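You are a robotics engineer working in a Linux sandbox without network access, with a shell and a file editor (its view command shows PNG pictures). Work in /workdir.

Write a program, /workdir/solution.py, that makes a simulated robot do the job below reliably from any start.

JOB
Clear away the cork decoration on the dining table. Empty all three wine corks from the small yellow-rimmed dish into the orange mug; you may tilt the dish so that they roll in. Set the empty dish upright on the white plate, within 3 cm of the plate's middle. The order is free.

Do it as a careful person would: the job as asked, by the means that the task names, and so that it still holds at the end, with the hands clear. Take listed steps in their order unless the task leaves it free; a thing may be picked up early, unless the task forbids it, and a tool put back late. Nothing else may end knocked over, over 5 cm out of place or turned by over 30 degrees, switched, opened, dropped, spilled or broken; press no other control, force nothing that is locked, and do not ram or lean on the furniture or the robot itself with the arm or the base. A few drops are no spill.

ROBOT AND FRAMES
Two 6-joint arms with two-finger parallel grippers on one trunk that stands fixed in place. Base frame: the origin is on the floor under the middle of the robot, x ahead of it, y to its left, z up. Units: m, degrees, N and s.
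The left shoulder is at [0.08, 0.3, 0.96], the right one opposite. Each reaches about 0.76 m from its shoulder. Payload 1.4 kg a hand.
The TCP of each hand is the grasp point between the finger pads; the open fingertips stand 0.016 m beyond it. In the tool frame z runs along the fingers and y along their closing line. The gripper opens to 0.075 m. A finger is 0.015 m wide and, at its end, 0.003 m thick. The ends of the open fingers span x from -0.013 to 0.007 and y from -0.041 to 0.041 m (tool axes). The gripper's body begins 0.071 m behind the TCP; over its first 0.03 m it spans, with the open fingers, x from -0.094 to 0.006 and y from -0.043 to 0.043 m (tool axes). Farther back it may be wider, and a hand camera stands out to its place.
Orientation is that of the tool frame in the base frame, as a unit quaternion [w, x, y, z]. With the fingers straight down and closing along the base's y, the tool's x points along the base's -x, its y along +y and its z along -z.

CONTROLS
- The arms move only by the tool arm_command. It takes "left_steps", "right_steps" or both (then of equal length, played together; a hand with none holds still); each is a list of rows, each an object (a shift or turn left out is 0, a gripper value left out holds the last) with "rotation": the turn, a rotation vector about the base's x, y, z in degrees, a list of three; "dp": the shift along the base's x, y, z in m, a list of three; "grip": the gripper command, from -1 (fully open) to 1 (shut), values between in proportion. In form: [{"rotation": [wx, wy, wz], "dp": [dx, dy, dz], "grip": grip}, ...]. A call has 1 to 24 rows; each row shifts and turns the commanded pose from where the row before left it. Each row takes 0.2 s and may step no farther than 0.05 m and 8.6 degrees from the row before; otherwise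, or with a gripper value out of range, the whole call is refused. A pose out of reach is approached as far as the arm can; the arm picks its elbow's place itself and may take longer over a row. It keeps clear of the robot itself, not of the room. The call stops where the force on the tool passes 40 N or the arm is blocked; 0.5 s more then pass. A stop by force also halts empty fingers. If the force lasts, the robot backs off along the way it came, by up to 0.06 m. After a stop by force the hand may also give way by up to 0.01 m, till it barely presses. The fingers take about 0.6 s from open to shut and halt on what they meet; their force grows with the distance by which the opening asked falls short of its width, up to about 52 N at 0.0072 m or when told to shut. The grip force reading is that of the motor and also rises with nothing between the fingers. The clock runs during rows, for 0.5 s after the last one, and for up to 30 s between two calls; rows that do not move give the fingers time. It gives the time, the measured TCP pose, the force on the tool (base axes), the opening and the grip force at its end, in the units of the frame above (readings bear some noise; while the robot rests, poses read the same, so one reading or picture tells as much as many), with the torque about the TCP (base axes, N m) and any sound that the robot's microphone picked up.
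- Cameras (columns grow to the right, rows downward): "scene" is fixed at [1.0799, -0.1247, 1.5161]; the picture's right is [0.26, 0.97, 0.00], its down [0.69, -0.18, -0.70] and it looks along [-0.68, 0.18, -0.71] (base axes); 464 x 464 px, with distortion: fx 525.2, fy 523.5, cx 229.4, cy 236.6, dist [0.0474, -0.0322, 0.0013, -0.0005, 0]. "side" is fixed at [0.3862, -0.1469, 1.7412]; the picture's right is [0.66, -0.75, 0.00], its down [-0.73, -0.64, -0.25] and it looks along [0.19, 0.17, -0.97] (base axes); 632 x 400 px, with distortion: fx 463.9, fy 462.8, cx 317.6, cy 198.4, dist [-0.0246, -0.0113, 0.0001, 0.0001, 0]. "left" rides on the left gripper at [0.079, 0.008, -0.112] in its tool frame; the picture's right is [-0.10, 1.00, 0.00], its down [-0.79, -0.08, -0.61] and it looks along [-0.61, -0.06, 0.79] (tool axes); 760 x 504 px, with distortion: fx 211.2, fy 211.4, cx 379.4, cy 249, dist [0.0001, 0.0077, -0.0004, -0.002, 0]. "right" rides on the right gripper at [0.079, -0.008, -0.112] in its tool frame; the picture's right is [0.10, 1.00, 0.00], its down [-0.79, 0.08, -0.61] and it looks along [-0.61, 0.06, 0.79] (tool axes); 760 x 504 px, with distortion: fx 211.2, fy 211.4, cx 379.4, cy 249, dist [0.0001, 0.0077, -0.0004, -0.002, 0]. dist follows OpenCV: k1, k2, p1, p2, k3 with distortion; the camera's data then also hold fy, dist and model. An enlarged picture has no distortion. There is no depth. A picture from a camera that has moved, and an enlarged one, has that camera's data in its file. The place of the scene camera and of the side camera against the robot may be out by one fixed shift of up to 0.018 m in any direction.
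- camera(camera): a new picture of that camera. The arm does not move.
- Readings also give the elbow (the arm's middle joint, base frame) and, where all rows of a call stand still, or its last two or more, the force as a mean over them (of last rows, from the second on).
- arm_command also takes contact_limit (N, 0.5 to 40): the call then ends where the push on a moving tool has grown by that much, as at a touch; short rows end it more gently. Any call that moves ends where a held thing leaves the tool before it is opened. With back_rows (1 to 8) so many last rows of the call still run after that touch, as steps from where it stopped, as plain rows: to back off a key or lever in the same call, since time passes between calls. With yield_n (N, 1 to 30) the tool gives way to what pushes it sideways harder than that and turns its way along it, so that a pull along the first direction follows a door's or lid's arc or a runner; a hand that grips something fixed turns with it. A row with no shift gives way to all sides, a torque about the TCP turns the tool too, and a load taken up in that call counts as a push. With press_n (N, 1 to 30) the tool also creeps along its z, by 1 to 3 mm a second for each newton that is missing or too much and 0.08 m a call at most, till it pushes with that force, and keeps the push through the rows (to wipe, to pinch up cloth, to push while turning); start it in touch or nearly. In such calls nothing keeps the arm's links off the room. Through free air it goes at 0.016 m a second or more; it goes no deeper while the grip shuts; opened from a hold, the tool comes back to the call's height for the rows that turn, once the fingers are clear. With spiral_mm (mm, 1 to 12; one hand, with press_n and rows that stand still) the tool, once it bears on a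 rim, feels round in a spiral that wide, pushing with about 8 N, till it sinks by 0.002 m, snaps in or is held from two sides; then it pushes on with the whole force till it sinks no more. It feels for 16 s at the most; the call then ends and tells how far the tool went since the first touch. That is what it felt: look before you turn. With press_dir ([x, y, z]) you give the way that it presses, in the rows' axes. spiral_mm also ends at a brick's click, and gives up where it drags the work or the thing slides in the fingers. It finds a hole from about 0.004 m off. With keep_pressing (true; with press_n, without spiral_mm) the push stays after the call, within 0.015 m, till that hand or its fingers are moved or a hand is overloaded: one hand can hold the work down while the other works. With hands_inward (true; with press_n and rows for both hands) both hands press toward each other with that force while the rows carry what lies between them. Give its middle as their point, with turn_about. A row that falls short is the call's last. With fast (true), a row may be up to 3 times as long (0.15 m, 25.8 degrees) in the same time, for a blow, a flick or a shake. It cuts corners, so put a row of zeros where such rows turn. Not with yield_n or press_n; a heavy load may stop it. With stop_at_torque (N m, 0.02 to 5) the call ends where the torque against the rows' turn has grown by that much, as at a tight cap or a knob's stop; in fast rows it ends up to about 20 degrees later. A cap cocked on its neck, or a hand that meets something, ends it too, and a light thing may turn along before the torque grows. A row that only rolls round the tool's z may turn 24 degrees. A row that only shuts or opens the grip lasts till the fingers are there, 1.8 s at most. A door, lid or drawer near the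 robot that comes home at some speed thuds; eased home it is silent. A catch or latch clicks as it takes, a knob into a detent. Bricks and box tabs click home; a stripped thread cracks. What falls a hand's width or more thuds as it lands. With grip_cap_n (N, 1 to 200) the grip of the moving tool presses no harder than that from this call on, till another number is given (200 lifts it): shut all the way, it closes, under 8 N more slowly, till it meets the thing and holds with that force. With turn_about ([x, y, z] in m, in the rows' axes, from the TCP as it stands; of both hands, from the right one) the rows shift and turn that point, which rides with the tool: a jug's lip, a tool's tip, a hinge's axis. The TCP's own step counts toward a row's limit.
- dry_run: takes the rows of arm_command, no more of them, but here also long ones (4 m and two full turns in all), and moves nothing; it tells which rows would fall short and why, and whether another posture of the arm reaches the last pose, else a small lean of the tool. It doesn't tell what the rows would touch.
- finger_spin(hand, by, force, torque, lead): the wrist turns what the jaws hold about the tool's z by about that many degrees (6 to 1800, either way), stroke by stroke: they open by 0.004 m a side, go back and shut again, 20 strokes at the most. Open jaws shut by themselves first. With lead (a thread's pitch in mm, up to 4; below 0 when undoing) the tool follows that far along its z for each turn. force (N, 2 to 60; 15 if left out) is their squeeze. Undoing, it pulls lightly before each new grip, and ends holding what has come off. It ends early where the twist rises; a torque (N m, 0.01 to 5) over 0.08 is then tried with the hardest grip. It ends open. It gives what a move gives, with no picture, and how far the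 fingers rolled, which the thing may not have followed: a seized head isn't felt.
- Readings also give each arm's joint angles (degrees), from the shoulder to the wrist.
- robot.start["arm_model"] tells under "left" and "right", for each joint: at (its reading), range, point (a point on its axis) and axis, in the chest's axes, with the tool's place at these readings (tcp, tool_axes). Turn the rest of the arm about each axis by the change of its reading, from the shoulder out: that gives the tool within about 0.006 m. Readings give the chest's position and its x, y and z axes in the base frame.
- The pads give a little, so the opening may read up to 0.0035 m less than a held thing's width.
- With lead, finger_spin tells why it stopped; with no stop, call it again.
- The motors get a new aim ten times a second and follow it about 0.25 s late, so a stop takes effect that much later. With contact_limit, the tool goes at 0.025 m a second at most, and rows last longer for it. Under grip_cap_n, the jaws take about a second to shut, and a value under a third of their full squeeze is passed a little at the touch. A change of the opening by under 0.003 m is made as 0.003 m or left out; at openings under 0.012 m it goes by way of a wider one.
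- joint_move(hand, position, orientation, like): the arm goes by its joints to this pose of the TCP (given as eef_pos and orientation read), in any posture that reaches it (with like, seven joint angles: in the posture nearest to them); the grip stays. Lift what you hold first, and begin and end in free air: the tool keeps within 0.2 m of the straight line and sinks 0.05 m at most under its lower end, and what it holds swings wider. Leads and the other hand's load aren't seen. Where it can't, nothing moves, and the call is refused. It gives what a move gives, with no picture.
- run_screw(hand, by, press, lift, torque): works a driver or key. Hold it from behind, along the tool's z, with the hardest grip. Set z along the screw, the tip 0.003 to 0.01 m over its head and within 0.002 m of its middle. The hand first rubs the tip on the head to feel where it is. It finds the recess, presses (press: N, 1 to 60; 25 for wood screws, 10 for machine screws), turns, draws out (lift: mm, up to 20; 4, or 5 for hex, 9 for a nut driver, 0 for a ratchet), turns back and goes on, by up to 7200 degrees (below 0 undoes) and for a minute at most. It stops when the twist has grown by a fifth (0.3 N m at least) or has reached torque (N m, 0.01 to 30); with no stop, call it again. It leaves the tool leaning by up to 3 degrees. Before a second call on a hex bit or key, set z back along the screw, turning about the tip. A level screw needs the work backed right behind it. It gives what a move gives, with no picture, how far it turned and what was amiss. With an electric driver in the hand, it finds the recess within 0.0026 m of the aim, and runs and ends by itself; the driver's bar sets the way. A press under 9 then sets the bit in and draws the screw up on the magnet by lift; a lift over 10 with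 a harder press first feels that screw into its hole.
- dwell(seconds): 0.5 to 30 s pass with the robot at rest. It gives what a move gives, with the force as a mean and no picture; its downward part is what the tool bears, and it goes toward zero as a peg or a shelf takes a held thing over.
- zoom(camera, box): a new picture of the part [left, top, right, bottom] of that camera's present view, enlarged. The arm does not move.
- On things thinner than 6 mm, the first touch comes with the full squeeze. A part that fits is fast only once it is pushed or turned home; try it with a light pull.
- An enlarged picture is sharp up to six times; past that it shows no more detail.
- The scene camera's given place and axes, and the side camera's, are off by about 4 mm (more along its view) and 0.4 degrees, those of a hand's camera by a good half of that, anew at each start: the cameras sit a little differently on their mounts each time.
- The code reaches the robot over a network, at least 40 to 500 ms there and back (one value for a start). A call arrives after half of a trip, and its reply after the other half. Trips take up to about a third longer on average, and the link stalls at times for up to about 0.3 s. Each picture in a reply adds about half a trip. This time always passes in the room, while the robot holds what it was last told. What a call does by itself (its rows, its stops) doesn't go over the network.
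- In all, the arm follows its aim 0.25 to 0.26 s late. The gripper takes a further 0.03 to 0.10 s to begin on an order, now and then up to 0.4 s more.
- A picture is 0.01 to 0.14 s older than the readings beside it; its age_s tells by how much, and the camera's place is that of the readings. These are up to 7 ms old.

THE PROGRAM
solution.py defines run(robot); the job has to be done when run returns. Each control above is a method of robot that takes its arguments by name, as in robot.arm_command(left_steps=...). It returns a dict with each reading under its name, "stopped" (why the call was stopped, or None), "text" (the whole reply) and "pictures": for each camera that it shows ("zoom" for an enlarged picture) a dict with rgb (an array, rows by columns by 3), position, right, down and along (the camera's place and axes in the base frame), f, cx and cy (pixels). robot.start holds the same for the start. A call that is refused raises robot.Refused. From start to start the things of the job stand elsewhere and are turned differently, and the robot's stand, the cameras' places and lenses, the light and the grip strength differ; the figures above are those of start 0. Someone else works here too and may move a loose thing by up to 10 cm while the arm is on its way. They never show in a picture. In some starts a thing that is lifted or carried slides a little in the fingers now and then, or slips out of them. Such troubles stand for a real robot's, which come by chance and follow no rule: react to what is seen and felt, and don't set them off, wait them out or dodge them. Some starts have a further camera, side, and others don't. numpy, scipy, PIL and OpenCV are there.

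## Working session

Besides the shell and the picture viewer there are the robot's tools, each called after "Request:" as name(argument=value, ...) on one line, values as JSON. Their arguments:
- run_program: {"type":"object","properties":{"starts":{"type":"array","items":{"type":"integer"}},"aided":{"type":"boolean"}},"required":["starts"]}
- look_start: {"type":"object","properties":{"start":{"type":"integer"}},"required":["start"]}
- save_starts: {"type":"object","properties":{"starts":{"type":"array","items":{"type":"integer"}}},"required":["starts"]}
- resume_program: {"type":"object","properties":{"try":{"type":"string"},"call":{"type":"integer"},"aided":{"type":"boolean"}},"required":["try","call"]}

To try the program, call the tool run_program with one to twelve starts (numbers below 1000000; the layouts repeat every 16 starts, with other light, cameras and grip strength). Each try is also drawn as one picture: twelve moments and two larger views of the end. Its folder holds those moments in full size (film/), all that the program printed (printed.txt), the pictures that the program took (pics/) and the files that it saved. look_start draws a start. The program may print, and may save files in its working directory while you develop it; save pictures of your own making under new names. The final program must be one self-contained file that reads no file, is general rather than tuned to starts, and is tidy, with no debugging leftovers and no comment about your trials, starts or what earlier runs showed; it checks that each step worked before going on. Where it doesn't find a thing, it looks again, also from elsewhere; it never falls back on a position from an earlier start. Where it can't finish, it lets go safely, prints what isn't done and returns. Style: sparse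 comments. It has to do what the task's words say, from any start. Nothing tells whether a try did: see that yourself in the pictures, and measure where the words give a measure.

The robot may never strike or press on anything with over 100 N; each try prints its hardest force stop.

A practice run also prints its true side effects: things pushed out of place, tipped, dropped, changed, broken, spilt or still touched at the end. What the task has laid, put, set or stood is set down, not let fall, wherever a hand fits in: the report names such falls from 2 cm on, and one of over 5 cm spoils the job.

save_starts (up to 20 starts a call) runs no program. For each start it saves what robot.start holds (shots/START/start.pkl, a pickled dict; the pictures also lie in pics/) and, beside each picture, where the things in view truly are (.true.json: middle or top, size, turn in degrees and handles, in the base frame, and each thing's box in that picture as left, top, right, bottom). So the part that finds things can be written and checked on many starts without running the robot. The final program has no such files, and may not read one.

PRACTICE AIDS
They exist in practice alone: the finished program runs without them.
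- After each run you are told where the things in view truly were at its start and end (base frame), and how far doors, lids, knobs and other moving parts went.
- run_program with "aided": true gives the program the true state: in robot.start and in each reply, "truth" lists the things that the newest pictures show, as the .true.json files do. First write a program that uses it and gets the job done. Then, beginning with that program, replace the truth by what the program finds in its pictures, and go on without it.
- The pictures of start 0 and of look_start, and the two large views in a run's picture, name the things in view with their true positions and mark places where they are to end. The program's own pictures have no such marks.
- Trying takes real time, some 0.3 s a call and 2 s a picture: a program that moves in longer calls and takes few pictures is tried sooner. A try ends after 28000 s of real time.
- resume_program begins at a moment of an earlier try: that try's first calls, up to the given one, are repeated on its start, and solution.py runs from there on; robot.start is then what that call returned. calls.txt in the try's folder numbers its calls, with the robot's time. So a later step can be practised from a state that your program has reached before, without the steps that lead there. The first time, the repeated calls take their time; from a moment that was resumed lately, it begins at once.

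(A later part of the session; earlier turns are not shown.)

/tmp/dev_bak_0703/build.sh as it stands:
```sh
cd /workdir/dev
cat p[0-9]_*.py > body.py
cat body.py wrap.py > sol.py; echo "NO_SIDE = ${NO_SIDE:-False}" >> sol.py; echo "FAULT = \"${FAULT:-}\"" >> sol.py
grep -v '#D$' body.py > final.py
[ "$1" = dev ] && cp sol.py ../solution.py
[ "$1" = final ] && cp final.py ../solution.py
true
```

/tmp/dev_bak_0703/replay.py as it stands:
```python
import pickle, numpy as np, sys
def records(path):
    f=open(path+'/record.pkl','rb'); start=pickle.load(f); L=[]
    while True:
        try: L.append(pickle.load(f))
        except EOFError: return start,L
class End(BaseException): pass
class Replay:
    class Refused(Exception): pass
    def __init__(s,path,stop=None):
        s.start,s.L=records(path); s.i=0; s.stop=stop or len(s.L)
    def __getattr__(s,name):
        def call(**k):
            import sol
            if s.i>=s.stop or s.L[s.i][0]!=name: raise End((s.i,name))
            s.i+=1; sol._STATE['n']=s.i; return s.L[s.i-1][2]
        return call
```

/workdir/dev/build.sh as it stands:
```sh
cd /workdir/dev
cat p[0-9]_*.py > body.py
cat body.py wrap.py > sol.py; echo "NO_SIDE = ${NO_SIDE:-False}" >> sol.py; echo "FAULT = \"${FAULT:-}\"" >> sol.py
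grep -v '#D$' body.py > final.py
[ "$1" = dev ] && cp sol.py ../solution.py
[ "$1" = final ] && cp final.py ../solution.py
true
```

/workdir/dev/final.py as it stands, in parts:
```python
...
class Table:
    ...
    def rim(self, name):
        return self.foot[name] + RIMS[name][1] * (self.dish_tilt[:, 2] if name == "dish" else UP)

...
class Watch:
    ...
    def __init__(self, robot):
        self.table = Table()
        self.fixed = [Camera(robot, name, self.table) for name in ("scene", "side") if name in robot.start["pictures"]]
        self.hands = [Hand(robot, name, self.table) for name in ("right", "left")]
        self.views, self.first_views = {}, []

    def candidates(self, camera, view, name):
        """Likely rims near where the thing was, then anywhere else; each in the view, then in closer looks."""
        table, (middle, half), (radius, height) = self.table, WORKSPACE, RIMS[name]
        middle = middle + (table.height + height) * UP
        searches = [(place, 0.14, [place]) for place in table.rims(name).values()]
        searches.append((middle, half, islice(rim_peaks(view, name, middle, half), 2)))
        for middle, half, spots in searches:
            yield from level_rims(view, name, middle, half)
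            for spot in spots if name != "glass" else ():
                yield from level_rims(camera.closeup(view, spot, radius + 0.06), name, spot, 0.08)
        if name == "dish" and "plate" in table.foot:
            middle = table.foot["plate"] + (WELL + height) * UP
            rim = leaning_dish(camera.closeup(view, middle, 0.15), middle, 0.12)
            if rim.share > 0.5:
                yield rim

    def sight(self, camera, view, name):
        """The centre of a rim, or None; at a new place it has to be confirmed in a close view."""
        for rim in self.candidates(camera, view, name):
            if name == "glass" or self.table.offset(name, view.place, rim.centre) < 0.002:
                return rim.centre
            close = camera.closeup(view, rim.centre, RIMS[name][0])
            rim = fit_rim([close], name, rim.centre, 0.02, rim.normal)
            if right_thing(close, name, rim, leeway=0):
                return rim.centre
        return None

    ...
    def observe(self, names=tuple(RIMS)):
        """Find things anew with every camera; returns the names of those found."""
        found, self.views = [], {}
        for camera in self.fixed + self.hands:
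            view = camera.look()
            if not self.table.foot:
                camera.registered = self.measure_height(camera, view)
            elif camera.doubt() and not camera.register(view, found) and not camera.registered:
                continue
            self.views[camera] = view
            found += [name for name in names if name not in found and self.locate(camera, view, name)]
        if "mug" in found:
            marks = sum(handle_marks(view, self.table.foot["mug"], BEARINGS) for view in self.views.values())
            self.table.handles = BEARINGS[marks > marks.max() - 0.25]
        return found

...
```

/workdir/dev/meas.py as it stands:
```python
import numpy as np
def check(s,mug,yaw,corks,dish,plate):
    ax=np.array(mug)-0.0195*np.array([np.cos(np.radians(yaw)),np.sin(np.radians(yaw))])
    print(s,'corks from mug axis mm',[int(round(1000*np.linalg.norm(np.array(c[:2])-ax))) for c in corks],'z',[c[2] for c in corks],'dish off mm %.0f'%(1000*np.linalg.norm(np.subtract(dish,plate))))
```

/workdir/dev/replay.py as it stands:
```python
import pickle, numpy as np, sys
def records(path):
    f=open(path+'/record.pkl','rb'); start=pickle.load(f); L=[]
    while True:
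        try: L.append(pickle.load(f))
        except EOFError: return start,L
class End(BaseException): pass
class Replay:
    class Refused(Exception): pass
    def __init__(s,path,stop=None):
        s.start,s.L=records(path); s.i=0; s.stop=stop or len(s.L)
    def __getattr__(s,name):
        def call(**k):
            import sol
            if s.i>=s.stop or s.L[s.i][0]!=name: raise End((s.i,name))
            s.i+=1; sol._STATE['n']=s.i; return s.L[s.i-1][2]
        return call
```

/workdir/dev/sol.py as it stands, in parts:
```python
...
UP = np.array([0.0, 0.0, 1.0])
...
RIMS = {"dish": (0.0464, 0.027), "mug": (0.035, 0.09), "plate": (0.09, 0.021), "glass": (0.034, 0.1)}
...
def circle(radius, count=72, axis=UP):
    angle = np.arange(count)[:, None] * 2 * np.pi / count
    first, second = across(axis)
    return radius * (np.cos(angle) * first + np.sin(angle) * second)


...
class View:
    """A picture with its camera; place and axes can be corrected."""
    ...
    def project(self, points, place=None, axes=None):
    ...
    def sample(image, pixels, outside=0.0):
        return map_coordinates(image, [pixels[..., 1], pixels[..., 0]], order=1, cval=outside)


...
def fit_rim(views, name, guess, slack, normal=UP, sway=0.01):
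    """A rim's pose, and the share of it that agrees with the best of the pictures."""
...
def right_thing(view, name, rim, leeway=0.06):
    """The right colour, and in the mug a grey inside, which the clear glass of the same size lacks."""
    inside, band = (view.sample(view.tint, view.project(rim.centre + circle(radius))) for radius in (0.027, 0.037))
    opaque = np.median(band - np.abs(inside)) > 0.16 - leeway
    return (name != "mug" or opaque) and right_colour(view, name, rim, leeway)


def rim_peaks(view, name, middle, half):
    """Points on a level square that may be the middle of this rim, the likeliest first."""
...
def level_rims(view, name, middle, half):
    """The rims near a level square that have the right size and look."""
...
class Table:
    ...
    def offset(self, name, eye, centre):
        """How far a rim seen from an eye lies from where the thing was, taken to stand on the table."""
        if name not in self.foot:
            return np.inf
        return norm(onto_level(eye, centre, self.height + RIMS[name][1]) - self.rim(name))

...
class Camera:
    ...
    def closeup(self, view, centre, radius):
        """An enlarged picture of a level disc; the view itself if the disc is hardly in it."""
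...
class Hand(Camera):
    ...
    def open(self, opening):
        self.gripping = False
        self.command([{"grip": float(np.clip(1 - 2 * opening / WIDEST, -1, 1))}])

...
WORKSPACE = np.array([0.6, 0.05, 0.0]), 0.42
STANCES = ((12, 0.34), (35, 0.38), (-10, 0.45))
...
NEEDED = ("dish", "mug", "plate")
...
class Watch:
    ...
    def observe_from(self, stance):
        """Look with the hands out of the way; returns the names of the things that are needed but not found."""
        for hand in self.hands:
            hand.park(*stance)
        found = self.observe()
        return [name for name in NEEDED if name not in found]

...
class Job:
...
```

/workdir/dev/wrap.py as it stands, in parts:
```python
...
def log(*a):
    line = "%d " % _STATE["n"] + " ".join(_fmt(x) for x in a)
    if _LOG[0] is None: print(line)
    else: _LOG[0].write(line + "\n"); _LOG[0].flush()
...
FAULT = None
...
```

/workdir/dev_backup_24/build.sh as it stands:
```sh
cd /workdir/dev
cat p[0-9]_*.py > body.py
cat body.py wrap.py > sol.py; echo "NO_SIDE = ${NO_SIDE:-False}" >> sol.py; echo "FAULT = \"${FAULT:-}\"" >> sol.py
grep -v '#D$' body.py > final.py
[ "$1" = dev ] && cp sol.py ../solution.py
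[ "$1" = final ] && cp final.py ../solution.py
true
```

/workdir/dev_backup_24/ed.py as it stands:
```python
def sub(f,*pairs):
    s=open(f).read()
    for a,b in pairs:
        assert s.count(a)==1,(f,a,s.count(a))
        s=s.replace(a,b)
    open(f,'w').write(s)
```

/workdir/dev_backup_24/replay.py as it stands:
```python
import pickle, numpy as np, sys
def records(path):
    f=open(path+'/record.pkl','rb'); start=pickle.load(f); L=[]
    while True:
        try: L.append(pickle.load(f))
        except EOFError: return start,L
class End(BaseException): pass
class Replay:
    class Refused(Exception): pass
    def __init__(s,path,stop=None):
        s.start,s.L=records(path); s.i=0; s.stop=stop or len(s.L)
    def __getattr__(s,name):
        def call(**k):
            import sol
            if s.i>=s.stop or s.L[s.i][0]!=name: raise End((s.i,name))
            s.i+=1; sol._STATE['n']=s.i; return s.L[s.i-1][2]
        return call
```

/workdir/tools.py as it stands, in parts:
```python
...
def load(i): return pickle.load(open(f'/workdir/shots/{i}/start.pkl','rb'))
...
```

```bash
cd /workdir/dev; cat > t_tmp.py <<'EOF'
from t_false import *
from PIL import Image, ImageDraw
res=pickle.load(open('false.pkl','rb'))
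o=[r for r in res if r[4]=='other']
for r in o: print(r)
pick=[];seen=set()
for r in o:
    key=(r[2],r[3],round(r[5][0]/0.25),round(r[5][1]/0.25))
    if key not in seen: seen.add(key); pick.append(r)
S=Image.new('RGB',(1500,250*((len(pick)+5)//6)))
for i,r in enumerate(pick):
    s,L=records('../runs/'+r[0]); p=L[r[1]-1][2]['pictures'][r[2]]; v=View(p,[1,1,1]); u=v.project(np.array(r[5]))
    im=Image.fromarray(p['rgb']).crop((int(u[0])-50,int(u[1])-50,int(u[0])+50,int(u[1])+50)).resize((250,250),Image.LANCZOS)
    ImageDraw.Draw(im).text((3,3),'%s %s %s'%(r[2],r[3],r[5][:2]),fill=(0,0,255)); S.paste(im,(250*(i%6),250*(i//6)))
S.save('../pics/a.png')
EOF
python3 t_tmp.py | cut -c1-120
```

```text
('015_start68', 10, 'left', 'mug', 'other', [0.67, 0.36, 0.85], np.float64(0.62), True)
('015_start68', 298, 'left', 'mug', 'other', [0.68, 0.36, 0.85], np.float64(0.6), True)
('016_start72', 10, 'left', 'mug', 'other', [0.67, 0.38, 0.85], np.float64(0.61), True)
('016_start72', 93, 'left', 'mug', 'other', [0.66, 0.38, 0.85], np.float64(0.61), True)
('016_start72', 249, 'left', 'mug', 'other', [0.67, 0.38, 0.85], np.float64(0.65), True)
('016_start79', 10, 'left', 'mug', 'other', [0.66, 0.39, 0.84], np.float64(0.61), True)
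('016_start79', 96, 'left', 'mug', 'other', [0.66, 0.39, 0.84], np.float64(0.61), True)
('016_start79', 220, 'left', 'mug', 'other', [0.66, 0.38, 0.84], np.float64(0.62), True)
('020_start111', 11, 'left', 'mug', 'other', [0.64, 0.39, 0.84], np.float64(0.61), True)
('020_start111', 130, 'left', 'mug', 'other', [0.64, 0.39, 0.84], np.float64(0.57), True)
('020_start111', 200, 'left', 'mug', 'other', [0.64, 0.39, 0.84], np.float64(0.62), True)
('020_start71', 9, 'side', 'mug', 'other', [0.82, 0.38, 0.84], np.float64(0.6), True)
('020_start71', 130, 'side', 'mug', 'other', [0.82, 0.38, 0.84], np.float64(0.64), False)
('020_start71', 229, 'side', 'mug', 'other', [0.82, 0.38, 0.84], np.float64(0.62), False)
('023_start15', 10, 'left', 'mug', 'other', [0.65, 0.39, 0.84], np.float64(0.6), True)
('023_start15', 115, 'left', 'mug', 'other', [0.65, 0.39, 0.84], np.float64(0.6), True)
('023_start15', 180, 'left', 'mug', 'other', [0.66, 0.39, 0.84], np.float64(0.6), True)
('023_start6', 229, 'left', 'mug', 'other', [0.71, 0.29, 0.85], np.float64(0.61), True)
('023_start63', 10, 'left', 'mug', 'other', [0.64, 0.38, 0.84], np.float64(0.64), True)
('023_start63', 120, 'left', 'mug', 'other', [0.65, 0.38, 0.84], np.float64(0.62), True)
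('023_start63', 186, 'left', 'mug', 'other', [0.65, 0.38, 0.84], np.float64(0.65), True)
('024_start30017', 9, 'left', 'mug', 'other', [0.67, 0.36, 0.84], np.float64(0.61), True)
('024_start41234', 181, 'left', 'mug', 'other', [0.69, 0.36, 0.84], np.float64(0.57), True)
('024_start52451', 267, 'left', 'mug', 'other', [0.7, 0.37, 0.85], np.float64(0.61), True)
('024_start58', 8, 'right', 'dish', 'other', [0.89, 0.05, 0.78], np.float64(0.51), True)
('024_start58', 8, 'right', 'dish', 'other', [0.89, 0.03, 0.78], np.float64(0.51), True)
('024_start58', 8, 'right', 'dish', 'other', [0.93, 0.0, 0.78], np.float64(0.57), True)
('024_start58', 118, 'right', 'dish', 'other', [0.88, 0.05, 0.78], np.float64(0.54), True)
('024_start58', 118, 'right', 'dish', 'other', [0.89, 0.04, 0.78], np.float64(0.67), True)
('024_start58', 118, 'right', 'dish', 'other', [0.93, 0.0, 0.78], np.float64(0.57), True)
('024_start63668', 10, 'left', 'plate', 'other', [0.78, -0.32, 0.78], np.float64(0.51), True)
('024_start63668', 116, 'left', 'mug', 'other', [0.68, 0.37, 0.85], np.float64(0.58), True)
('024_start63668', 220, 'left', 'mug', 'other', [0.68, 0.37, 0.85], np.float64(0.6), True)
('024_start74885', 118, 'left', 'mug', 'other', [0.71, 0.44, 0.85], np.float64(0.58), True)
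('024_start74885', 236, 'left', 'mug', 'other', [0.71, 0.44, 0.85], np.float64(0.61), True)
('025_start41240', 118, 'left', 'mug', 'other', [0.67, 0.38, 0.84], np.float64(0.62), True)
('025_start41240', 243, 'left', 'mug', 'other', [0.67, 0.38, 0.84], np.float64(0.61), True)
('025_start63674', 120, 'left', 'mug', 'other', [0.7, 0.34, 0.84], np.float64(0.6), True)
('025_start74891', 294, 'left', 'mug', 'other', [0.7, 0.34, 0.85], np.float64(0.58), True)
('025_start83605', 11, 'left', 'mug', 'other', [0.69, 0.43, 0.85], np.float64(0.62), True)
('025_start83605', 115, 'left', 'mug', 'other', [0.7, 0.44, 0.85], np.float64(0.6), True)
('025_start83605', 184, 'left', 'mug', 'other', [0.7, 0.44, 0.85], np.float64(0.62), True)
```

View /workdir/pics/a.png

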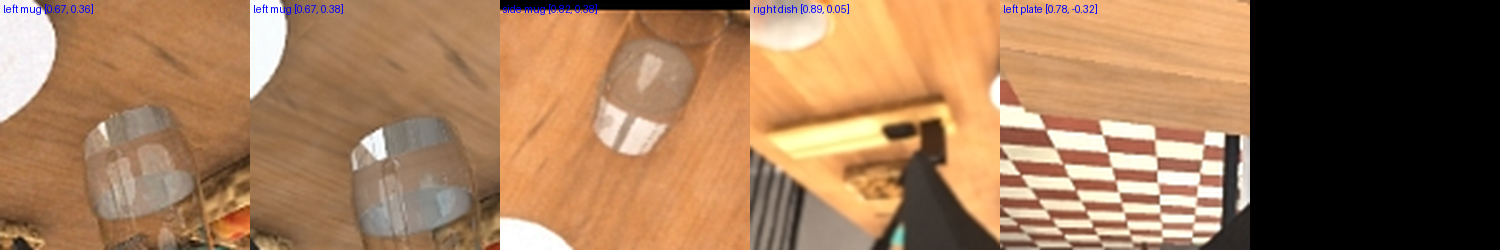

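```bash
cd /workdir/dev; cat >> wrap.py <<'EOF'
_job_run = Job.run
def _probe(self):
    if "probe" not in FAULT: return _job_run(self)
    w, table = self.watch, self.table
    for stance in STANCES[:2]:
        w.observe_from(stance)
        for camera, view in w.views.items():
            for name in NEEDED:
                level = table.height + RIMS[name][1]; middle = WORKSPACE[0] + level * UP
                true = lambda c: table.offset(name, view.place, c) < 0.04
                rims = [r for r in level_rims(view, name, middle, WORKSPACE[1]) if stance == STANCES[0] or not true(r.centre)]
                for spot in islice((p for p in rim_peaks(view, name, middle, WORKSPACE[1]) if not true(p)), 2):
                    rims += [r for r in level_rims(camera.closeup(view, spot, RIMS[name][0] + 0.06), name, spot, 0.08) if not true(r.centre)]
                for r in rims:
                    close = camera.closeup(view, r.centre, RIMS[name][0]); f = fit_rim([close], name, r.centre, 0.02)
                    i, b = (close.sample(close.tint, close.project(f.centre + circle(q))) for q in (0.027, 0.037))
                    log("PROBE", camera.name, name, true(r.centre), "%.2f %.2f %.2f" % (r.share, f.share, np.median(b - abs(i))), right_thing(close, name, f, 0), f.centre)
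Job.run = _probe
EOF
FAULT=probe sh build.sh dev
```

```text
(no output)
```

Request:
run_program(starts=[68,79,71,58,63668,83605], aided=true)

```text
start 68: the program ran to its end; ended at 40 s after 62 calls; force stops 0; side effects: none; picture: runs/026_start68/film.png
truly, at the start (base frame, m): wine cork middle [0.475, 0.061, 0.768], turned 43.0 degrees; mug middle [0.404, -0.047, 0.795], turned 126.0 degrees; wine cork middle [0.498, 0.039, 0.786], turned 53.0 degrees; wine cork middle [0.496, 0.071, 0.772], turned 43.0 degrees; small dish middle [0.481, 0.057, 0.765], turned 45.0 degrees; side plate middle [0.642, 0.229, 0.762], turned 148.0 degrees; tumbler middle [0.449, 0.258, 0.8], turned 45.0 degrees; spoon middle [0.385, 0.372, 0.752], turned -135.0 degrees
truly, at the end (base frame, m): wine cork middle [0.475, 0.061, 0.768], turned 43.0 degrees; mug middle [0.404, -0.047, 0.795], turned 126.0 degrees; wine cork middle [0.498, 0.039, 0.786], turned 53.0 degrees; wine cork middle [0.496, 0.071, 0.772], turned 43.0 degrees; small dish middle [0.481, 0.057, 0.765], turned 45.0 degrees; side plate middle [0.642, 0.229, 0.762], turned 148.0 degrees; tumbler middle [0.449, 0.258, 0.8], turned 45.0 degrees; spoon middle [0.385, 0.372, 0.752], turned -135.0 degrees

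start 79: the program ran to its end; ended at 60 s after 64 calls; force stops 0; side effects: none; picture: runs/026_start79/film.png
truly, at the start (base frame, m): wine cork middle [0.439, 0.096, 0.768], turned 43.0 degrees; mug middle [0.551, -0.109, 0.795], turned 175.0 degrees; wine cork middle [0.463, 0.075, 0.786], turned 53.0 degrees; wine cork middle [0.461, 0.106, 0.772], turned 43.0 degrees; small dish middle [0.446, 0.092, 0.765], turned 45.0 degrees; side plate middle [0.566, 0.225, 0.762], turned -34.0 degrees; tumbler middle [0.414, 0.293, 0.8], turned 45.0 degrees; spoon middle [0.349, 0.407, 0.752], turned -135.0 degrees
truly, at the end (base frame, m): wine cork middle [0.439, 0.096, 0.768], turned 43.0 degrees; mug middle [0.551, -0.109, 0.795], turned 175.0 degrees; wine cork middle [0.463, 0.075, 0.786], turned 53.0 degrees; wine cork middle [0.461, 0.106, 0.772], turned 43.0 degrees; small dish middle [0.446, 0.092, 0.765], turned 45.0 degrees; side plate middle [0.566, 0.225, 0.762], turned -34.0 degrees; tumbler middle [0.414, 0.293, 0.8], turned 45.0 degrees; spoon middle [0.349, 0.407, 0.752], turned -135.0 degrees
truly, parts that move: nutcracker lever turns from 0 (shut) to 60 (open) degrees: 0.1 at the start, 0.1 to 0.1 on the way, 0.1 at the end

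start 71: the program ran to its end; ended at 55 s after 65 calls; force stops 0; side effects: none; picture: runs/026_start71/film.png
truly, at the start (base frame, m): wine cork middle [0.51, 0.096, 0.768], turned 43.0 degrees; mug middle [0.487, -0.044, 0.795], turned -55.0 degrees; wine cork middle [0.533, 0.075, 0.786], turned 53.0 degrees; wine cork middle [0.531, 0.106, 0.772], turned 43.0 degrees; small dish middle [0.516, 0.092, 0.765], turned 45.0 degrees; side plate middle [0.652, 0.253, 0.762], turned 134.0 degrees; tumbler middle [0.484, 0.293, 0.8], turned 45.0 degrees; spoon middle [0.42, 0.407, 0.752], turned -135.0 degrees
truly, at the end (base frame, m): wine cork middle [0.51, 0.096, 0.768], turned 43.0 degrees; mug middle [0.487, -0.044, 0.795], turned -55.0 degrees; wine cork middle [0.533, 0.075, 0.786], turned 53.0 degrees; wine cork middle [0.531, 0.106, 0.772], turned 43.0 degrees; small dish middle [0.516, 0.092, 0.765], turned 45.0 degrees; side plate middle [0.652, 0.253, 0.762], turned 134.0 degrees; tumbler middle [0.484, 0.293, 0.8], turned 45.0 degrees; spoon middle [0.42, 0.407, 0.752], turned -135.0 degrees

start 58: the program ran to its end; ended at 42 s after 68 calls; force stops 0; side effects: none; picture: runs/026_start58/film.png
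truly, at the start (base frame, m): wine cork middle [0.51, 0.025, 0.768], turned 43.0 degrees; mug middle [0.587, -0.156, 0.795], turned 136.0 degrees; wine cork middle [0.533, 0.004, 0.786], turned 53.0 degrees; wine cork middle [0.531, 0.035, 0.772], turned 43.0 degrees; small dish middle [0.516, 0.021, 0.765], turned 45.0 degrees; side plate middle [0.675, 0.201, 0.762], turned -137.0 degrees; tumbler middle [0.484, 0.223, 0.8], turned 45.0 degrees; spoon middle [0.42, 0.336, 0.752], turned -135.0 degrees
truly, at the end (base frame, m): wine cork middle [0.51, 0.025, 0.768], turned 43.0 degrees; mug middle [0.587, -0.156, 0.795], turned 136.0 degrees; wine cork middle [0.533, 0.004, 0.786], turned 53.0 degrees; wine cork middle [0.531, 0.035, 0.772], turned 43.0 degrees; small dish middle [0.516, 0.021, 0.765], turned 45.0 degrees; side plate middle [0.675, 0.201, 0.762], turned -137.0 degrees; tumbler middle [0.484, 0.223, 0.8], turned 45.0 degrees; spoon middle [0.42, 0.336, 0.752], turned -135.0 degrees

start 63668: the program ran to its end; ended at 38 s after 62 calls; force stops 0; side effects: none; picture: runs/026_start63668/film.png
truly, at the start (base frame, m): wine cork middle [0.475, 0.061, 0.768], turned 43.0 degrees; mug middle [0.404, -0.047, 0.795], turned 126.0 degrees; wine cork middle [0.498, 0.039, 0.786], turned 53.0 degrees; wine cork middle [0.496, 0.071, 0.772], turned 43.0 degrees; small dish middle [0.481, 0.057, 0.765], turned 45.0 degrees; side plate middle [0.642, 0.229, 0.762], turned 148.0 degrees; tumbler middle [0.449, 0.258, 0.8], turned 45.0 degrees; spoon middle [0.385, 0.372, 0.752], turned -135.0 degrees
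truly, at the end (base frame, m): wine cork middle [0.475, 0.061, 0.768], turned 43.0 degrees; mug middle [0.404, -0.047, 0.795], turned 126.0 degrees; wine cork middle [0.498, 0.039, 0.786], turned 53.0 degrees; wine cork middle [0.496, 0.071, 0.772], turned 43.0 degrees; small dish middle [0.481, 0.057, 0.765], turned 45.0 degrees; side plate middle [0.642, 0.229, 0.762], turned 148.0 degrees; tumbler middle [0.449, 0.258, 0.8], turned 45.0 degrees; spoon middle [0.385, 0.372, 0.752], turned -135.0 degrees

start 83605: the program ran to its end; ended at 44 s after 66 calls; force stops 0; side effects: none; picture: runs/026_start83605/film.png
truly, at the start (base frame, m): wine cork middle [0.475, 0.131, 0.768], turned 43.0 degrees; mug middle [0.436, -0.011, 0.795], turned -83.0 degrees; wine cork middle [0.498, 0.11, 0.786], turned 53.0 degrees; wine cork middle [0.496, 0.142, 0.772], turned 43.0 degrees; small dish middle [0.481, 0.127, 0.765], turned 45.0 degrees; side plate middle [0.656, 0.305, 0.762], turned 122.0 degrees; tumbler middle [0.449, 0.329, 0.8], turned 45.0 degrees; spoon middle [0.385, 0.443, 0.752], turned -135.0 degrees
truly, at the end (base frame, m): wine cork middle [0.475, 0.131, 0.768], turned 43.0 degrees; mug middle [0.436, -0.011, 0.795], turned -83.0 degrees; wine cork middle [0.498, 0.11, 0.786], turned 53.0 degrees; wine cork middle [0.496, 0.142, 0.772], turned 43.0 degrees; small dish middle [0.481, 0.127, 0.765], turned 45.0 degrees; side plate middle [0.656, 0.305, 0.762], turned 122.0 degrees; tumbler middle [0.449, 0.329, 0.8], turned 45.0 degrees
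```

```bash
cd /workdir; echo "cam name true wide close contrast passes"; grep -h "PROBE.* False [0-9]" runs/026_*/log.txt | cut -d' ' -f3- | sort; echo; grep -h "PROBE.* True [0-9]" runs/026_*/log.txt | awk '{k=$3" "$4; s[k]=s[k]" "$7 ($9=="True"?"":"!")} END {for (k in s) print k, s[k]}' | sort; grep -h Trace runs/026_*/log.txt; echo; grep -h "confirm" runs/02[45]_*/log.txt | sed 's/Rim(.*\] //; s/)//' | awk '{k=$4; s[k]=s[k]" "$5} END {for (k in s) print k, s[k]}' | tr ' ' '\n' | awk '/^[a-z]/ {k=$1; next} NF {if (!(k in m) || $1<m[k]) m[k]=$1} END {for (k in m) print k, "min share", m[k]}'
```

```text
cam name true wide close contrast passes
left dish False 0.71 0.74 -0.01 False [0.7124 -0.2954 0.7607]
left dish False 0.71 0.83 -0.01 False [0.7113 -0.2629 0.7613]
left dish False 0.86 0.99 -0.01 False [0.4944 -0.0306 0.7594]
left dish False 0.97 1.00 -0.01 False [0.4661 -0.1326 0.7603]
left dish False 1.00 0.93 -0.01 False [0.4674 -0.1635 0.7644]
left mug False 0.53 0.35 0.14 False [0.7033 0.3554 0.8446]
left mug False 0.62 0.26 0.18 True [0.6958 0.3651 0.8418]
left mug False 0.62 0.36 0.16 True [0.6778 0.3942 0.8318]
left mug False 0.64 0.28 0.17 True [0.6912 0.4303 0.8448]
left mug False 0.71 0.78 0.25 False [0.4542 0.0744 0.8585]
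right dish False 0.53 0.00 0.01 True [0.8718 0.0275 0.7934]
right dish False 0.92 0.90 -0.00 False [0.7113 -0.1473 0.7558]
right dish False 0.96 0.90 -0.00 False [0.7053 -0.1190 0.7657]
right mug False 0.62 0.79 0.47 False [0.4622 0.0304 0.8525]
right mug False 0.68 0.72 0.38 False [0.4272 0.0731 0.8602]
right mug False 0.71 0.86 0.40 False [0.4514 -0.0317 0.8577]
right mug False 0.85 0.94 0.50 False [0.4086 0.0266 0.8510]
right mug False 0.85 0.96 0.48 False [0.4089 0.0028 0.8522]
right mug False 0.88 0.92 0.46 False [0.4300 0.0120 0.8674]
right mug False 0.89 0.93 0.47 False [0.4253 0.0030 0.8655]
side mug False 0.56 0.33 0.07 False [0.7617 0.3883 0.8184]
side mug False 0.60 0.29 0.11 False [0.8438 0.3834 0.8087]
side mug False 0.60 0.32 0.08 False [0.7609 0.3876 0.8197]
side mug False 0.62 0.29 0.11 False [0.8429 0.3822 0.8107]

left dish  0.71 0.88 0.90 0.89 0.93 0.93
left mug  0.81 0.96 0.96 1.00 0.96 0.99
left plate  0.89 0.82 0.90 0.88 0.75 1.00
right dish  0.86 0.67 0.68 0.68 0.92 0.60
right mug  0.92 1.00 1.00 1.00 1.00 0.99
right plate  0.94 0.81 0.97 0.97 0.40 0.97 0.96
scene dish  0.65 0.71 0.85 0.97 0.88 0.99
scene mug  0.89 0.94 1.00 1.00 1.00 1.00
scene plate  0.75 0.72 1.00 1.00 1.00 1.00
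side dish  0.92 0.93 0.93 0.93 0.93 0.93
side mug  1.00 0.99 1.00 1.00 1.00 1.00
side plate  0.99 1.00 1.00 1.00 1.00 1.00

dish min share 0.4583
plate min share 0.6806
mug min share 0.7917
```

```bash
cd /workdir/dev; python3 - <<'EOF'
from ed import sub
s=open('p6_job.py').read()
a=s.index('    def candidates(self'); b=s.index('        if name == "dish" and "plate" in table.foot:')
s=s[:a]+'''    def candidates(self, camera, view, name):
        """Likely rims near where the thing was and, if it is lost, anywhere; in the view, then in closer looks."""
        table, (middle, half), (radius, height) = self.table, WORKSPACE, RIMS[name]
        searches = [(place, 0.14, [place]) for place in table.rims(name).values()]
        if name in self.lost:
            middle = middle + (table.height + height) * UP
            searches.append((middle, half, islice(rim_peaks(view, name, middle, half), 2)))
        for middle, half, spots in searches:
            yield from level_rims(view, name, middle, half)
            for spot in spots if name != "glass" else ():
                yield from level_rims(camera.closeup(view, spot, radius + 0.06), name, spot, 0.08)
'''+s[b:]
open('p6_job.py','w').write(s)
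sub('p6_job.py',
('''        self.views, self.first_views = {}, []
''','''        self.views, self.first_views, self.lost = {}, [], set(RIMS)
'''),
('''            if right_thing(close, name, rim, leeway=0):''','''            if rim.share > (0.6 if name == "mug" else 0.4) and right_thing(close, name, rim, leeway=0):'''),
('''        if "mug" in found:
''','''        self.lost = set(RIMS) - set(found)
        if "mug" in found:
'''))
EOF
sh build.sh x; sed -n 1,100p p6_job.py; python3 -m pyflakes final.py; awk 'length>120' final.py
```

```text
# ---------------------------------------------------------------- looking

WORKSPACE = np.array([0.6, 0.05, 0.0]), 0.42
STANCES = ((12, 0.34), (35, 0.38), (-10, 0.45))
ASIDE = (-12, 0.34)
NEEDED = ("dish", "mug", "plate")


def crossing(eyes, points):
    """The point nearest to the sight lines from the eyes through the points."""
    sights = unit(np.array(points) - eyes)
    planes = np.eye(3) * 1.001 - sights[:, :, None] * sights[:, None]
    return np.linalg.solve(planes.sum(0), np.einsum("nij,nj->i", planes, points))


class Watch:
    """Keeps the table up to date from all cameras."""

    def __init__(self, robot):
        self.table = Table()
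        self.fixed = [Camera(robot, name, self.table) for name in ("scene", "side") if name in robot.start["pictures"]]
        self.hands = [Hand(robot, name, self.table) for name in ("right", "left")]
        self.views, self.first_views, self.lost = {}, [], set(RIMS)

    def candidates(self, camera, view, name):
        """Likely rims near where the thing was and, if it is lost, anywhere; in the view, then in closer looks."""
        table, (middle, half), (radius, height) = self.table, WORKSPACE, RIMS[name]
        searches = [(place, 0.14, [place]) for place in table.rims(name).values()]
        if name in self.lost:
            middle = middle + (table.height + height) * UP
            searches.append((middle, half, islice(rim_peaks(view, name, middle, half), 2)))
        for middle, half, spots in searches:
            yield from level_rims(view, name, middle, half)
            for spot in spots if name != "glass" else ():
                yield from level_rims(camera.closeup(view, spot, radius + 0.06), name, spot, 0.08)
        if name == "dish" and "plate" in table.foot:
            middle = table.foot["plate"] + (WELL + height) * UP
            rim = leaning_dish(camera.closeup(view, middle, 0.15), middle, 0.12)
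            log("  on plate?", camera.name, rim)  #D
            if rim.share > 0.5:
                yield rim

    def sight(self, camera, view, name):
        """The centre of a rim, or None; at a new place it has to be confirmed in a close view."""
        for rim in self.candidates(camera, view, name):
            if name == "glass" or self.table.offset(name, view.place, rim.centre) < 0.002:
                return rim.centre
            close = camera.closeup(view, rim.centre, RIMS[name][0])
            rim = fit_rim([close], name, rim.centre, 0.02, rim.normal)
            log("  confirm", camera.name, name, rim, right_thing(close, name, rim, 0))  #D
            if rim.share > (0.6 if name == "mug" else 0.4) and right_thing(close, name, rim, leeway=0):
                return rim.centre
        return None

    def measure_height(self, camera, view):
        """The table's height, from the apparent size of a rim."""
        for name in ("plate", "dish", "mug"):
            centre = self.sight(camera, view, name)
            if centre is not None:
                self.table.height = centre[2] - RIMS[name][1]
                log("height", self.table.height, name)  #D
                return True
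        return False

    def locate(self, camera, view, name):
        centre, table, height = self.sight(camera, view, name), self.table, RIMS[name][1]
        if centre is not None and table.offset(name, view.place, centre) >= 0.002:
            table.foot[name] = onto_level(view.place, centre, table.height + height) - height * UP
            if name == "dish":
                table.dish_tilt = np.eye(3)
            log("locate", camera.name, name, table.foot[name])  #D
        return centre is not None

    def observe(self, names=tuple(RIMS)):
        """Find things anew with every camera; returns the names of those found."""
        found, self.views = [], {}
        for camera in self.fixed + self.hands:
            view = camera.look()
            if not self.table.foot:
                camera.registered = self.measure_height(camera, view)
            elif camera.doubt() and not camera.register(view, found) and not camera.registered:
                continue
            self.views[camera] = view
            found += [name for name in names if name not in found and self.locate(camera, view, name)]
        self.lost = set(RIMS) - set(found)
        if "mug" in found:
            marks = sum(handle_marks(view, self.table.foot["mug"], BEARINGS) for view in self.views.values())
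            self.table.handles = BEARINGS[marks > marks.max() - 0.25]
        log("observe", found, len(self.table.handles))  #D
        return found

    def observe_from(self, stance):
        """Look with the hands out of the way; returns the names of the things that are needed but not found."""
        for hand in self.hands:
            hand.park(*stance)
        found = self.observe()
        return [name for name in NEEDED if name not in found]

    def survey(self):
        """Find the things and return the corks in the dish."""
python3.13: No module named pyflakes
```

```bash
cd /workdir/dev; NO_SIDE=True FAULT=cork,dish sh build.sh dev; tail -2 ../solution.py
```

```text
NO_SIDE = True
FAULT = "cork,dish"
```

Request:
run_program(starts=[70,72,73,74,75,77,79,80])

```text
start 70: the program ran to its end; ended at 401 s after 383 calls; force stops 0; side effects: none; picture: runs/027_start70/film.png
truly, at the start (base frame, m): wine cork middle [0.545, -0.01, 0.768], turned 43.0 degrees; mug middle [0.621, -0.184, 0.795], turned 79.0 degrees; wine cork middle [0.569, -0.031, 0.786], turned 53.0 degrees; wine cork middle [0.567, 0.0, 0.772], turned 43.0 degrees; small dish middle [0.552, -0.014, 0.765], turned 45.0 degrees; side plate middle [0.709, 0.152, 0.762], turned 146.0 degrees; tumbler middle [0.52, 0.187, 0.8], turned 45.0 degrees; spoon middle [0.455, 0.301, 0.752], turned -135.0 degrees
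truly, at the end (base frame, m): wine cork middle [0.604, -0.206, 0.767], turned 13.0 degrees; mug middle [0.621, -0.184, 0.795], turned 79.0 degrees; wine cork middle [0.621, -0.211, 0.784], turned 29.0 degrees; wine cork middle [0.627, -0.19, 0.776], turned 69.0 degrees; small dish middle [0.711, 0.154, 0.77], turned 48.0 degrees; side plate middle [0.709, 0.152, 0.762], turned 146.0 degrees; tumbler middle [0.52, 0.187, 0.8], turned 45.0 degrees; spoon middle [0.455, 0.301, 0.752], turned -135.0 degrees; dinner plate middle [0.573, 0.417, 0.762], turned 45.0 degrees
truly, parts that move: nutcracker lever turns from 0 (shut) to 60 (open) degrees: 0.1 at the start, 0.1 to 0.1 on the way, 0.1 at the end
Setback: the cork has slipped out
Setback: the dish has slipped out

start 72: the program ran to its end; ended at 342 s after 258 calls; force stops 0; side effects: none; picture: runs/027_start72/film.png
truly, at the start (base frame, m): wine cork middle [0.439, 0.096, 0.768], turned 43.0 degrees; mug middle [0.511, -0.06, 0.795], turned 126.0 degrees; wine cork middle [0.463, 0.075, 0.786], turned 53.0 degrees; wine cork middle [0.461, 0.106, 0.772], turned 43.0 degrees; small dish middle [0.446, 0.092, 0.765], turned 45.0 degrees; side plate middle [0.594, 0.221, 0.762], turned -49.0 degrees; tumbler middle [0.414, 0.293, 0.8], turned 45.0 degrees; spoon middle [0.349, 0.407, 0.752], turned -135.0 degrees; dinner plate middle [0.467, 0.523, 0.762], turned 45.0 degrees
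truly, at the end (base frame, m): wine cork middle [0.536, -0.072, 0.767], turned -169.0 degrees; mug middle [0.511, -0.06, 0.795], turned 126.0 degrees; wine cork middle [0.512, -0.073, 0.792], turned 67.0 degrees; wine cork middle [0.509, -0.078, 0.767], turned 18.0 degrees; small dish middle [0.581, 0.206, 0.77], turned 45.0 degrees; side plate middle [0.594, 0.221, 0.762], turned -49.0 degrees; tumbler middle [0.414, 0.293, 0.8], turned 45.0 degrees; spoon middle [0.349, 0.407, 0.752], turned -135.0 degrees; dinner plate middle [0.467, 0.523, 0.762], turned 45.0 degrees; nutcracker lever middle [0.809, 0.139, 0.925], turned to 0.1 degrees (shut 0.0, open 60.0)
truly, parts that move: nutcracker lever turns from 0 (shut) to 60 (open) degrees: 0.1 at the start, 0.1 to 0.1 on the way, 0.1 at the end
Setback: the cork has slipped out
Setback: the dish has slipped out

start 73: the program ran to its end; ended at 264 s after 207 calls; force stops 0; side effects: none; picture: runs/027_start73/film.png
truly, at the start (base frame, m): wine cork middle [0.51, 0.025, 0.768], turned 43.0 degrees; mug middle [0.574, -0.179, 0.795], turned 54.0 degrees; wine cork middle [0.533, 0.004, 0.786], turned 53.0 degrees; wine cork middle [0.531, 0.035, 0.772], turned 43.0 degrees; small dish middle [0.516, 0.021, 0.765], turned 45.0 degrees; side plate middle [0.636, 0.133, 0.762], turned 143.0 degrees; tumbler middle [0.484, 0.223, 0.8], turned 45.0 degrees; spoon middle [0.42, 0.336, 0.752], turned -135.0 degrees
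truly, at the end (base frame, m): wine cork middle [0.557, -0.201, 0.767], turned 44.0 degrees; mug middle [0.574, -0.179, 0.795], turned 54.0 degrees; wine cork middle [0.572, -0.2, 0.787], turned -136.0 degrees; wine cork middle [0.574, -0.185, 0.767], turned 44.0 degrees; small dish middle [0.624, 0.117, 0.77], turned 46.0 degrees; side plate middle [0.636, 0.133, 0.762], turned 143.0 degrees; tumbler middle [0.484, 0.223, 0.8], turned 45.0 degrees; spoon middle [0.42, 0.336, 0.752], turned -135.0 degrees; dinner plate middle [0.537, 0.452, 0.762], turned 45.0 degrees
truly, parts that move: nutcracker lever turns from 0 (shut) to 60 (open) degrees: 0.1 at the start, 0.1 to 0.1 on the way, 0.1 at the end
Setback: the cork has slipped out
Setback: the dish has slipped out

start 74: the program ran to its end; ended at 481 s after 332 calls; force stops 0; side effects: none; picture: runs/027_start74/film.png
truly, at the start (base frame, m): wine cork middle [0.51, 0.025, 0.768], turned 43.0 degrees; mug middle [0.587, -0.156, 0.795], turned 136.0 degrees; wine cork middle [0.533, 0.004, 0.786], turned 53.0 degrees; wine cork middle [0.531, 0.036, 0.772], turned 43.0 degrees; small dish middle [0.516, 0.021, 0.765], turned 45.0 degrees; side plate middle [0.675, 0.202, 0.762], turned -137.0 degrees; tumbler middle [0.484, 0.223, 0.8], turned 45.0 degrees; spoon middle [0.42, 0.337, 0.752], turned -135.0 degrees
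truly, at the end (base frame, m): wine cork middle [0.607, -0.183, 0.777], turned -37.0 degrees; mug middle [0.587, -0.156, 0.795], turned 136.0 degrees; wine cork middle [0.599, -0.158, 0.767], turned 106.0 degrees; wine cork middle [0.604, -0.156, 0.79], turned 71.0 degrees; small dish middle [0.661, 0.186, 0.77], turned 48.0 degrees; side plate middle [0.675, 0.201, 0.762], turned -137.0 degrees; tumbler middle [0.484, 0.223, 0.8], turned 45.0 degrees; spoon middle [0.42, 0.337, 0.752], turned -135.0 degrees; dinner plate middle [0.537, 0.453, 0.762], turned 45.0 degrees
truly, parts that move: nutcracker lever turns from 0 (shut) to 60 (open) degrees: 0.1 at the start, 0.1 to 0.1 on the way, 0.1 at the end
Setback: the cork has slipped out
Setback: the fingers missed their hold
Setback: the fingers missed their hold
Setback: the dish has slipped out

start 75: the program ran to its end; ended at 369 s after 321 calls; force stops 0; side effects: none; picture: runs/027_start75/film.png
truly, at the start (base frame, m): wine cork middle [0.475, 0.061, 0.768], turned 43.0 degrees; mug middle [0.583, -0.121, 0.795], turned 86.0 degrees; wine cork middle [0.498, 0.039, 0.786], turned 53.0 degrees; wine cork middle [0.496, 0.071, 0.772], turned 43.0 degrees; small dish middle [0.481, 0.057, 0.765], turned 45.0 degrees; side plate middle [0.59, 0.17, 0.762], turned -43.0 degrees; tumbler middle [0.449, 0.258, 0.8], turned 45.0 degrees; spoon middle [0.385, 0.372, 0.752], turned -135.0 degrees
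truly, at the end (base frame, m): wine cork middle [0.575, -0.141, 0.767], turned 13.0 degrees; mug middle [0.583, -0.121, 0.795], turned 86.0 degrees; wine cork middle [0.601, -0.148, 0.793], turned -69.0 degrees; wine cork middle [0.595, -0.124, 0.777], turned -66.0 degrees; small dish middle [0.592, 0.171, 0.77], turned 70.0 degrees; side plate middle [0.591, 0.171, 0.762], turned -43.0 degrees; tumbler middle [0.449, 0.258, 0.8], turned 45.0 degrees; spoon middle [0.385, 0.372, 0.752], turned -135.0 degrees; dinner plate middle [0.502, 0.488, 0.762], turned 45.0 degrees
truly, parts that move: nutcracker lever turns from 0 (shut) to 60 (open) degrees: 0.1 at the start, 0.1 to 0.1 on the way, 0.1 at the end
Setback: the cork has slipped out
Setback: the dish has slipped out

start 77: the program ran to its end; ended at 439 s after 282 calls; force stops 0; side effects: none; picture: runs/027_start77/film.png
truly, at the start (base frame, m): wine cork middle [0.475, 0.06, 0.768], turned 43.0 degrees; mug middle [0.564, -0.156, 0.795], turned -126.0 degrees; wine cork middle [0.498, 0.039, 0.786], turned 53.0 degrees; wine cork middle [0.496, 0.071, 0.772], turned 43.0 degrees; small dish middle [0.481, 0.056, 0.765], turned 45.0 degrees; side plate middle [0.619, 0.163, 0.762], turned 137.0 degrees; tumbler middle [0.449, 0.258, 0.8], turned 45.0 degrees; spoon middle [0.385, 0.372, 0.752], turned -135.0 degrees
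truly, at the end (base frame, m): wine cork middle [0.561, -0.139, 0.767], turned -7.0 degrees; mug middle [0.564, -0.156, 0.795], turned -126.0 degrees; wine cork middle [0.581, -0.139, 0.79], turned -77.0 degrees; wine cork middle [0.587, -0.141, 0.767], turned 1.0 degrees; small dish middle [0.616, 0.164, 0.77], turned 16.0 degrees; side plate middle [0.619, 0.162, 0.762], turned 137.0 degrees; tumbler middle [0.449, 0.258, 0.8], turned 45.0 degrees; spoon middle [0.385, 0.372, 0.752], turned -135.0 degrees; dinner plate middle [0.502, 0.488, 0.762], turned 45.0 degrees
truly, parts that move: nutcracker lever turns from 0 (shut) to 60 (open) degrees: 0.1 at the start, 0.1 to 0.1 on the way, 0.1 at the end
Setback: the cork has slipped out
Setback: the dish has slipped out

start 79: the program ran to its end; ended at 319 s after 194 calls; force stops 0; side effects: none; picture: runs/027_start79/film.png
truly, at the start (base frame, m): wine cork middle [0.439, 0.096, 0.768], turned 43.0 degrees; mug middle [0.551, -0.109, 0.795], turned 175.0 degrees; wine cork middle [0.463, 0.075, 0.786], turned 53.0 degrees; wine cork middle [0.461, 0.106, 0.772], turned 43.0 degrees; small dish middle [0.446, 0.092, 0.765], turned 45.0 degrees; side plate middle [0.566, 0.225, 0.762], turned -34.0 degrees; tumbler middle [0.414, 0.293, 0.8], turned 45.0 degrees; spoon middle [0.349, 0.407, 0.752], turned -135.0 degrees
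truly, at the end (base frame, m): wine cork middle [0.584, -0.108, 0.767], turned -170.0 degrees; mug middle [0.551, -0.109, 0.795], turned 175.0 degrees; wine cork middle [0.572, -0.119, 0.785], turned 5.0 degrees; wine cork middle [0.558, -0.112, 0.767], turned -179.0 degrees; small dish middle [0.56, 0.214, 0.77], turned 45.0 degrees; side plate middle [0.566, 0.225, 0.762], turned -34.0 degrees; tumbler middle [0.414, 0.293, 0.8], turned 45.0 degrees; spoon middle [0.349, 0.407, 0.752], turned -135.0 degrees; dinner plate middle [0.467, 0.523, 0.762], turned 45.0 degrees; nutcracker lever middle [0.809, 0.139, 0.925], turned to 0.1 degrees (shut 0.0, open 60.0)
truly, parts that move: nutcracker lever turns from 0 (shut) to 60 (open) degrees: 0.1 at the start, 0.1 to 0.1 on the way, 0.1 at the end
Setback: the cork has slipped out
Setback: the dish has slipped out

start 80: the program ran to its end; ended at 549 s after 367 calls; force stops 0; side effects: none; picture: runs/027_start80/film.png
truly, at the start (base frame, m): wine cork middle [0.51, 0.025, 0.768], turned 43.0 degrees; mug middle [0.595, -0.195, 0.795], turned -156.0 degrees; wine cork middle [0.533, 0.004, 0.786], turned 53.0 degrees; wine cork middle [0.531, 0.035, 0.772], turned 43.0 degrees; small dish middle [0.516, 0.021, 0.765], turned 45.0 degrees; side plate middle [0.699, 0.166, 0.762], turned 45.0 degrees; tumbler middle [0.484, 0.223, 0.8], turned 45.0 degrees; spoon middle [0.42, 0.336, 0.752], turned -135.0 degrees
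truly, at the end (base frame, m): wine cork middle [0.597, -0.172, 0.777], turned -48.0 degrees; mug middle [0.595, -0.195, 0.795], turned -156.0 degrees; wine cork middle [0.606, -0.195, 0.781], turned -136.0 degrees; wine cork middle [0.625, -0.189, 0.767], turned -5.0 degrees; small dish middle [0.701, 0.167, 0.77], turned 21.0 degrees; side plate middle [0.7, 0.166, 0.762], turned 46.0 degrees; tumbler middle [0.484, 0.223, 0.8], turned 45.0 degrees; spoon middle [0.42, 0.336, 0.752], turned -135.0 degrees; dinner plate middle [0.537, 0.452, 0.762], turned 45.0 degrees
truly, parts that move: nutcracker lever turns from 0 (shut) to 60 (open) degrees: 0.1 at the start, 0.1 to 0.1 on the way, 0.1 at the end
Setback: the cork has slipped out
Setback: the fingers missed their hold
Setback: the dish has slipped out
```

```bash
cd /workdir/dev; python3 - <<'EOF'
from meas import check
check(70,(0.621,-0.184),79,[(0.604,-0.206,0.767),(0.621,-0.211,0.784),(0.627,-0.19,0.776)],(0.711,0.154),(0.709,0.152))
check(72,(0.511,-0.06),126,[(0.536,-0.072,0.767),(0.512,-0.073,0.792),(0.509,-0.078,0.767)],(0.581,0.206),(0.594,0.221))
check(73,(0.574,-0.179),54,[(0.557,-0.201,0.767),(0.572,-0.2,0.787),(0.574,-0.185,0.767)],(0.624,0.117),(0.636,0.133))
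check(74,(0.587,-0.156),136,[(0.607,-0.183,0.777),(0.599,-0.158,0.767),(0.604,-0.156,0.79)],(0.661,0.186),(0.675,0.201))
check(75,(0.583,-0.121),86,[(0.575,-0.141,0.767),(0.601,-0.148,0.793),(0.595,-0.124,0.777)],(0.592,0.171),(0.591,0.171))
check(77,(0.564,-0.156),-126,[(0.561,-0.139,0.767),(0.581,-0.139,0.79),(0.587,-0.141,0.767)],(0.616,0.164),(0.619,0.162))
check(79,(0.551,-0.109),175,[(0.584,-0.108,0.767),(0.572,-0.119,0.785),(0.558,-0.112,0.767)],(0.56,0.214),(0.566,0.225))
check(80,(0.595,-0.195),-156,[(0.597,-0.172,0.777),(0.606,-0.195,0.781),(0.625,-0.189,0.767)],(0.701,0.167),(0.7,0.166))
EOF
cd ..; grep -H "SETBACK not found\|confirm.*False\|Traceback\|Error" runs/027_*/log.txt | cut -c1-170; grep -H "DONE" runs/027_*/log.txt; grep -h "confirm" runs/027_*/log.txt | sed 's/Rim(.*\] //; s/)//' | awk '$5<0.62'
cd dev; sh build.sh final; cd ..; grep -n "log(\|FAULT\|NO_SIDE\|open(\"\|pickle\|truth" solution.py; python3 - <<'EOF'
import ast,builtins
src=open('/workdir/solution.py').read(); t=ast.parse(src)
names={n.id for n in ast.walk(t) if isinstance(n,ast.Name) and isinstance(n.ctx,ast.Load)}|{n.attr for n in ast.walk(t) if isinstance(n,ast.Attribute)}
defs=[n.name for n in ast.walk(t) if isinstance(n,(ast.FunctionDef,ast.ClassDef))]+[a.asname or a.name for n in ast.walk(t) if isinstance(n,(ast.Import,ast.ImportFrom)) for a in n.names]+[x.id for n in t.body if isinstance(n,ast.Assign) for g in n.targets for x in ast.walk(g) if isinstance(x,ast.Name)]
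print('unused',[d for d in defs if d not in names and not d.startswith('__')]); print(len(src.split('\n')),max(map(len,src.split('\n'))))
EOF
md5sum solution.py
```

```text
70 corks from mug axis mm [14, 9, 16] z [0.767, 0.784, 0.776] dish off mm 3
72 corks from mug axis mm [14, 11, 14] z [0.767, 0.792, 0.767] dish off mm 20
73 corks from mug axis mm [8, 11, 15] z [0.767, 0.787, 0.767] dish off mm 20
74 corks from mug axis mm [15, 12, 14] z [0.777, 0.767, 0.79] dish off mm 21
75 corks from mug axis mm [7, 21, 21] z [0.767, 0.793, 0.777] dish off mm 1
77 corks from mug axis mm [15, 6, 12] z [0.767, 0.79, 0.767] dish off mm 4
79 corks from mug axis mm [14, 8, 12] z [0.767, 0.785, 0.767] dish off mm 13
80 corks from mug axis mm [22, 10, 12] z [0.777, 0.781, 0.767] dish off mm 1
runs/027_start70/log.txt:383 DONE 3 True
runs/027_start72/log.txt:258 DONE 3 True
runs/027_start73/log.txt:207 DONE 3 True
runs/027_start74/log.txt:332 DONE 3 True
runs/027_start75/log.txt:321 DONE 3 True
runs/027_start77/log.txt:282 DONE 3 True
runs/027_start79/log.txt:194 DONE 3 True
runs/027_start80/log.txt:367 DONE 3 True
564:        light = np.log(cv2.GaussianBlur(view.rgb[..., 1], (0, 0), max(width, 0.3)) + 10)
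unused []
1580 120
a7a82c19aca30b42a39f6320e45b339a  solution.py
```

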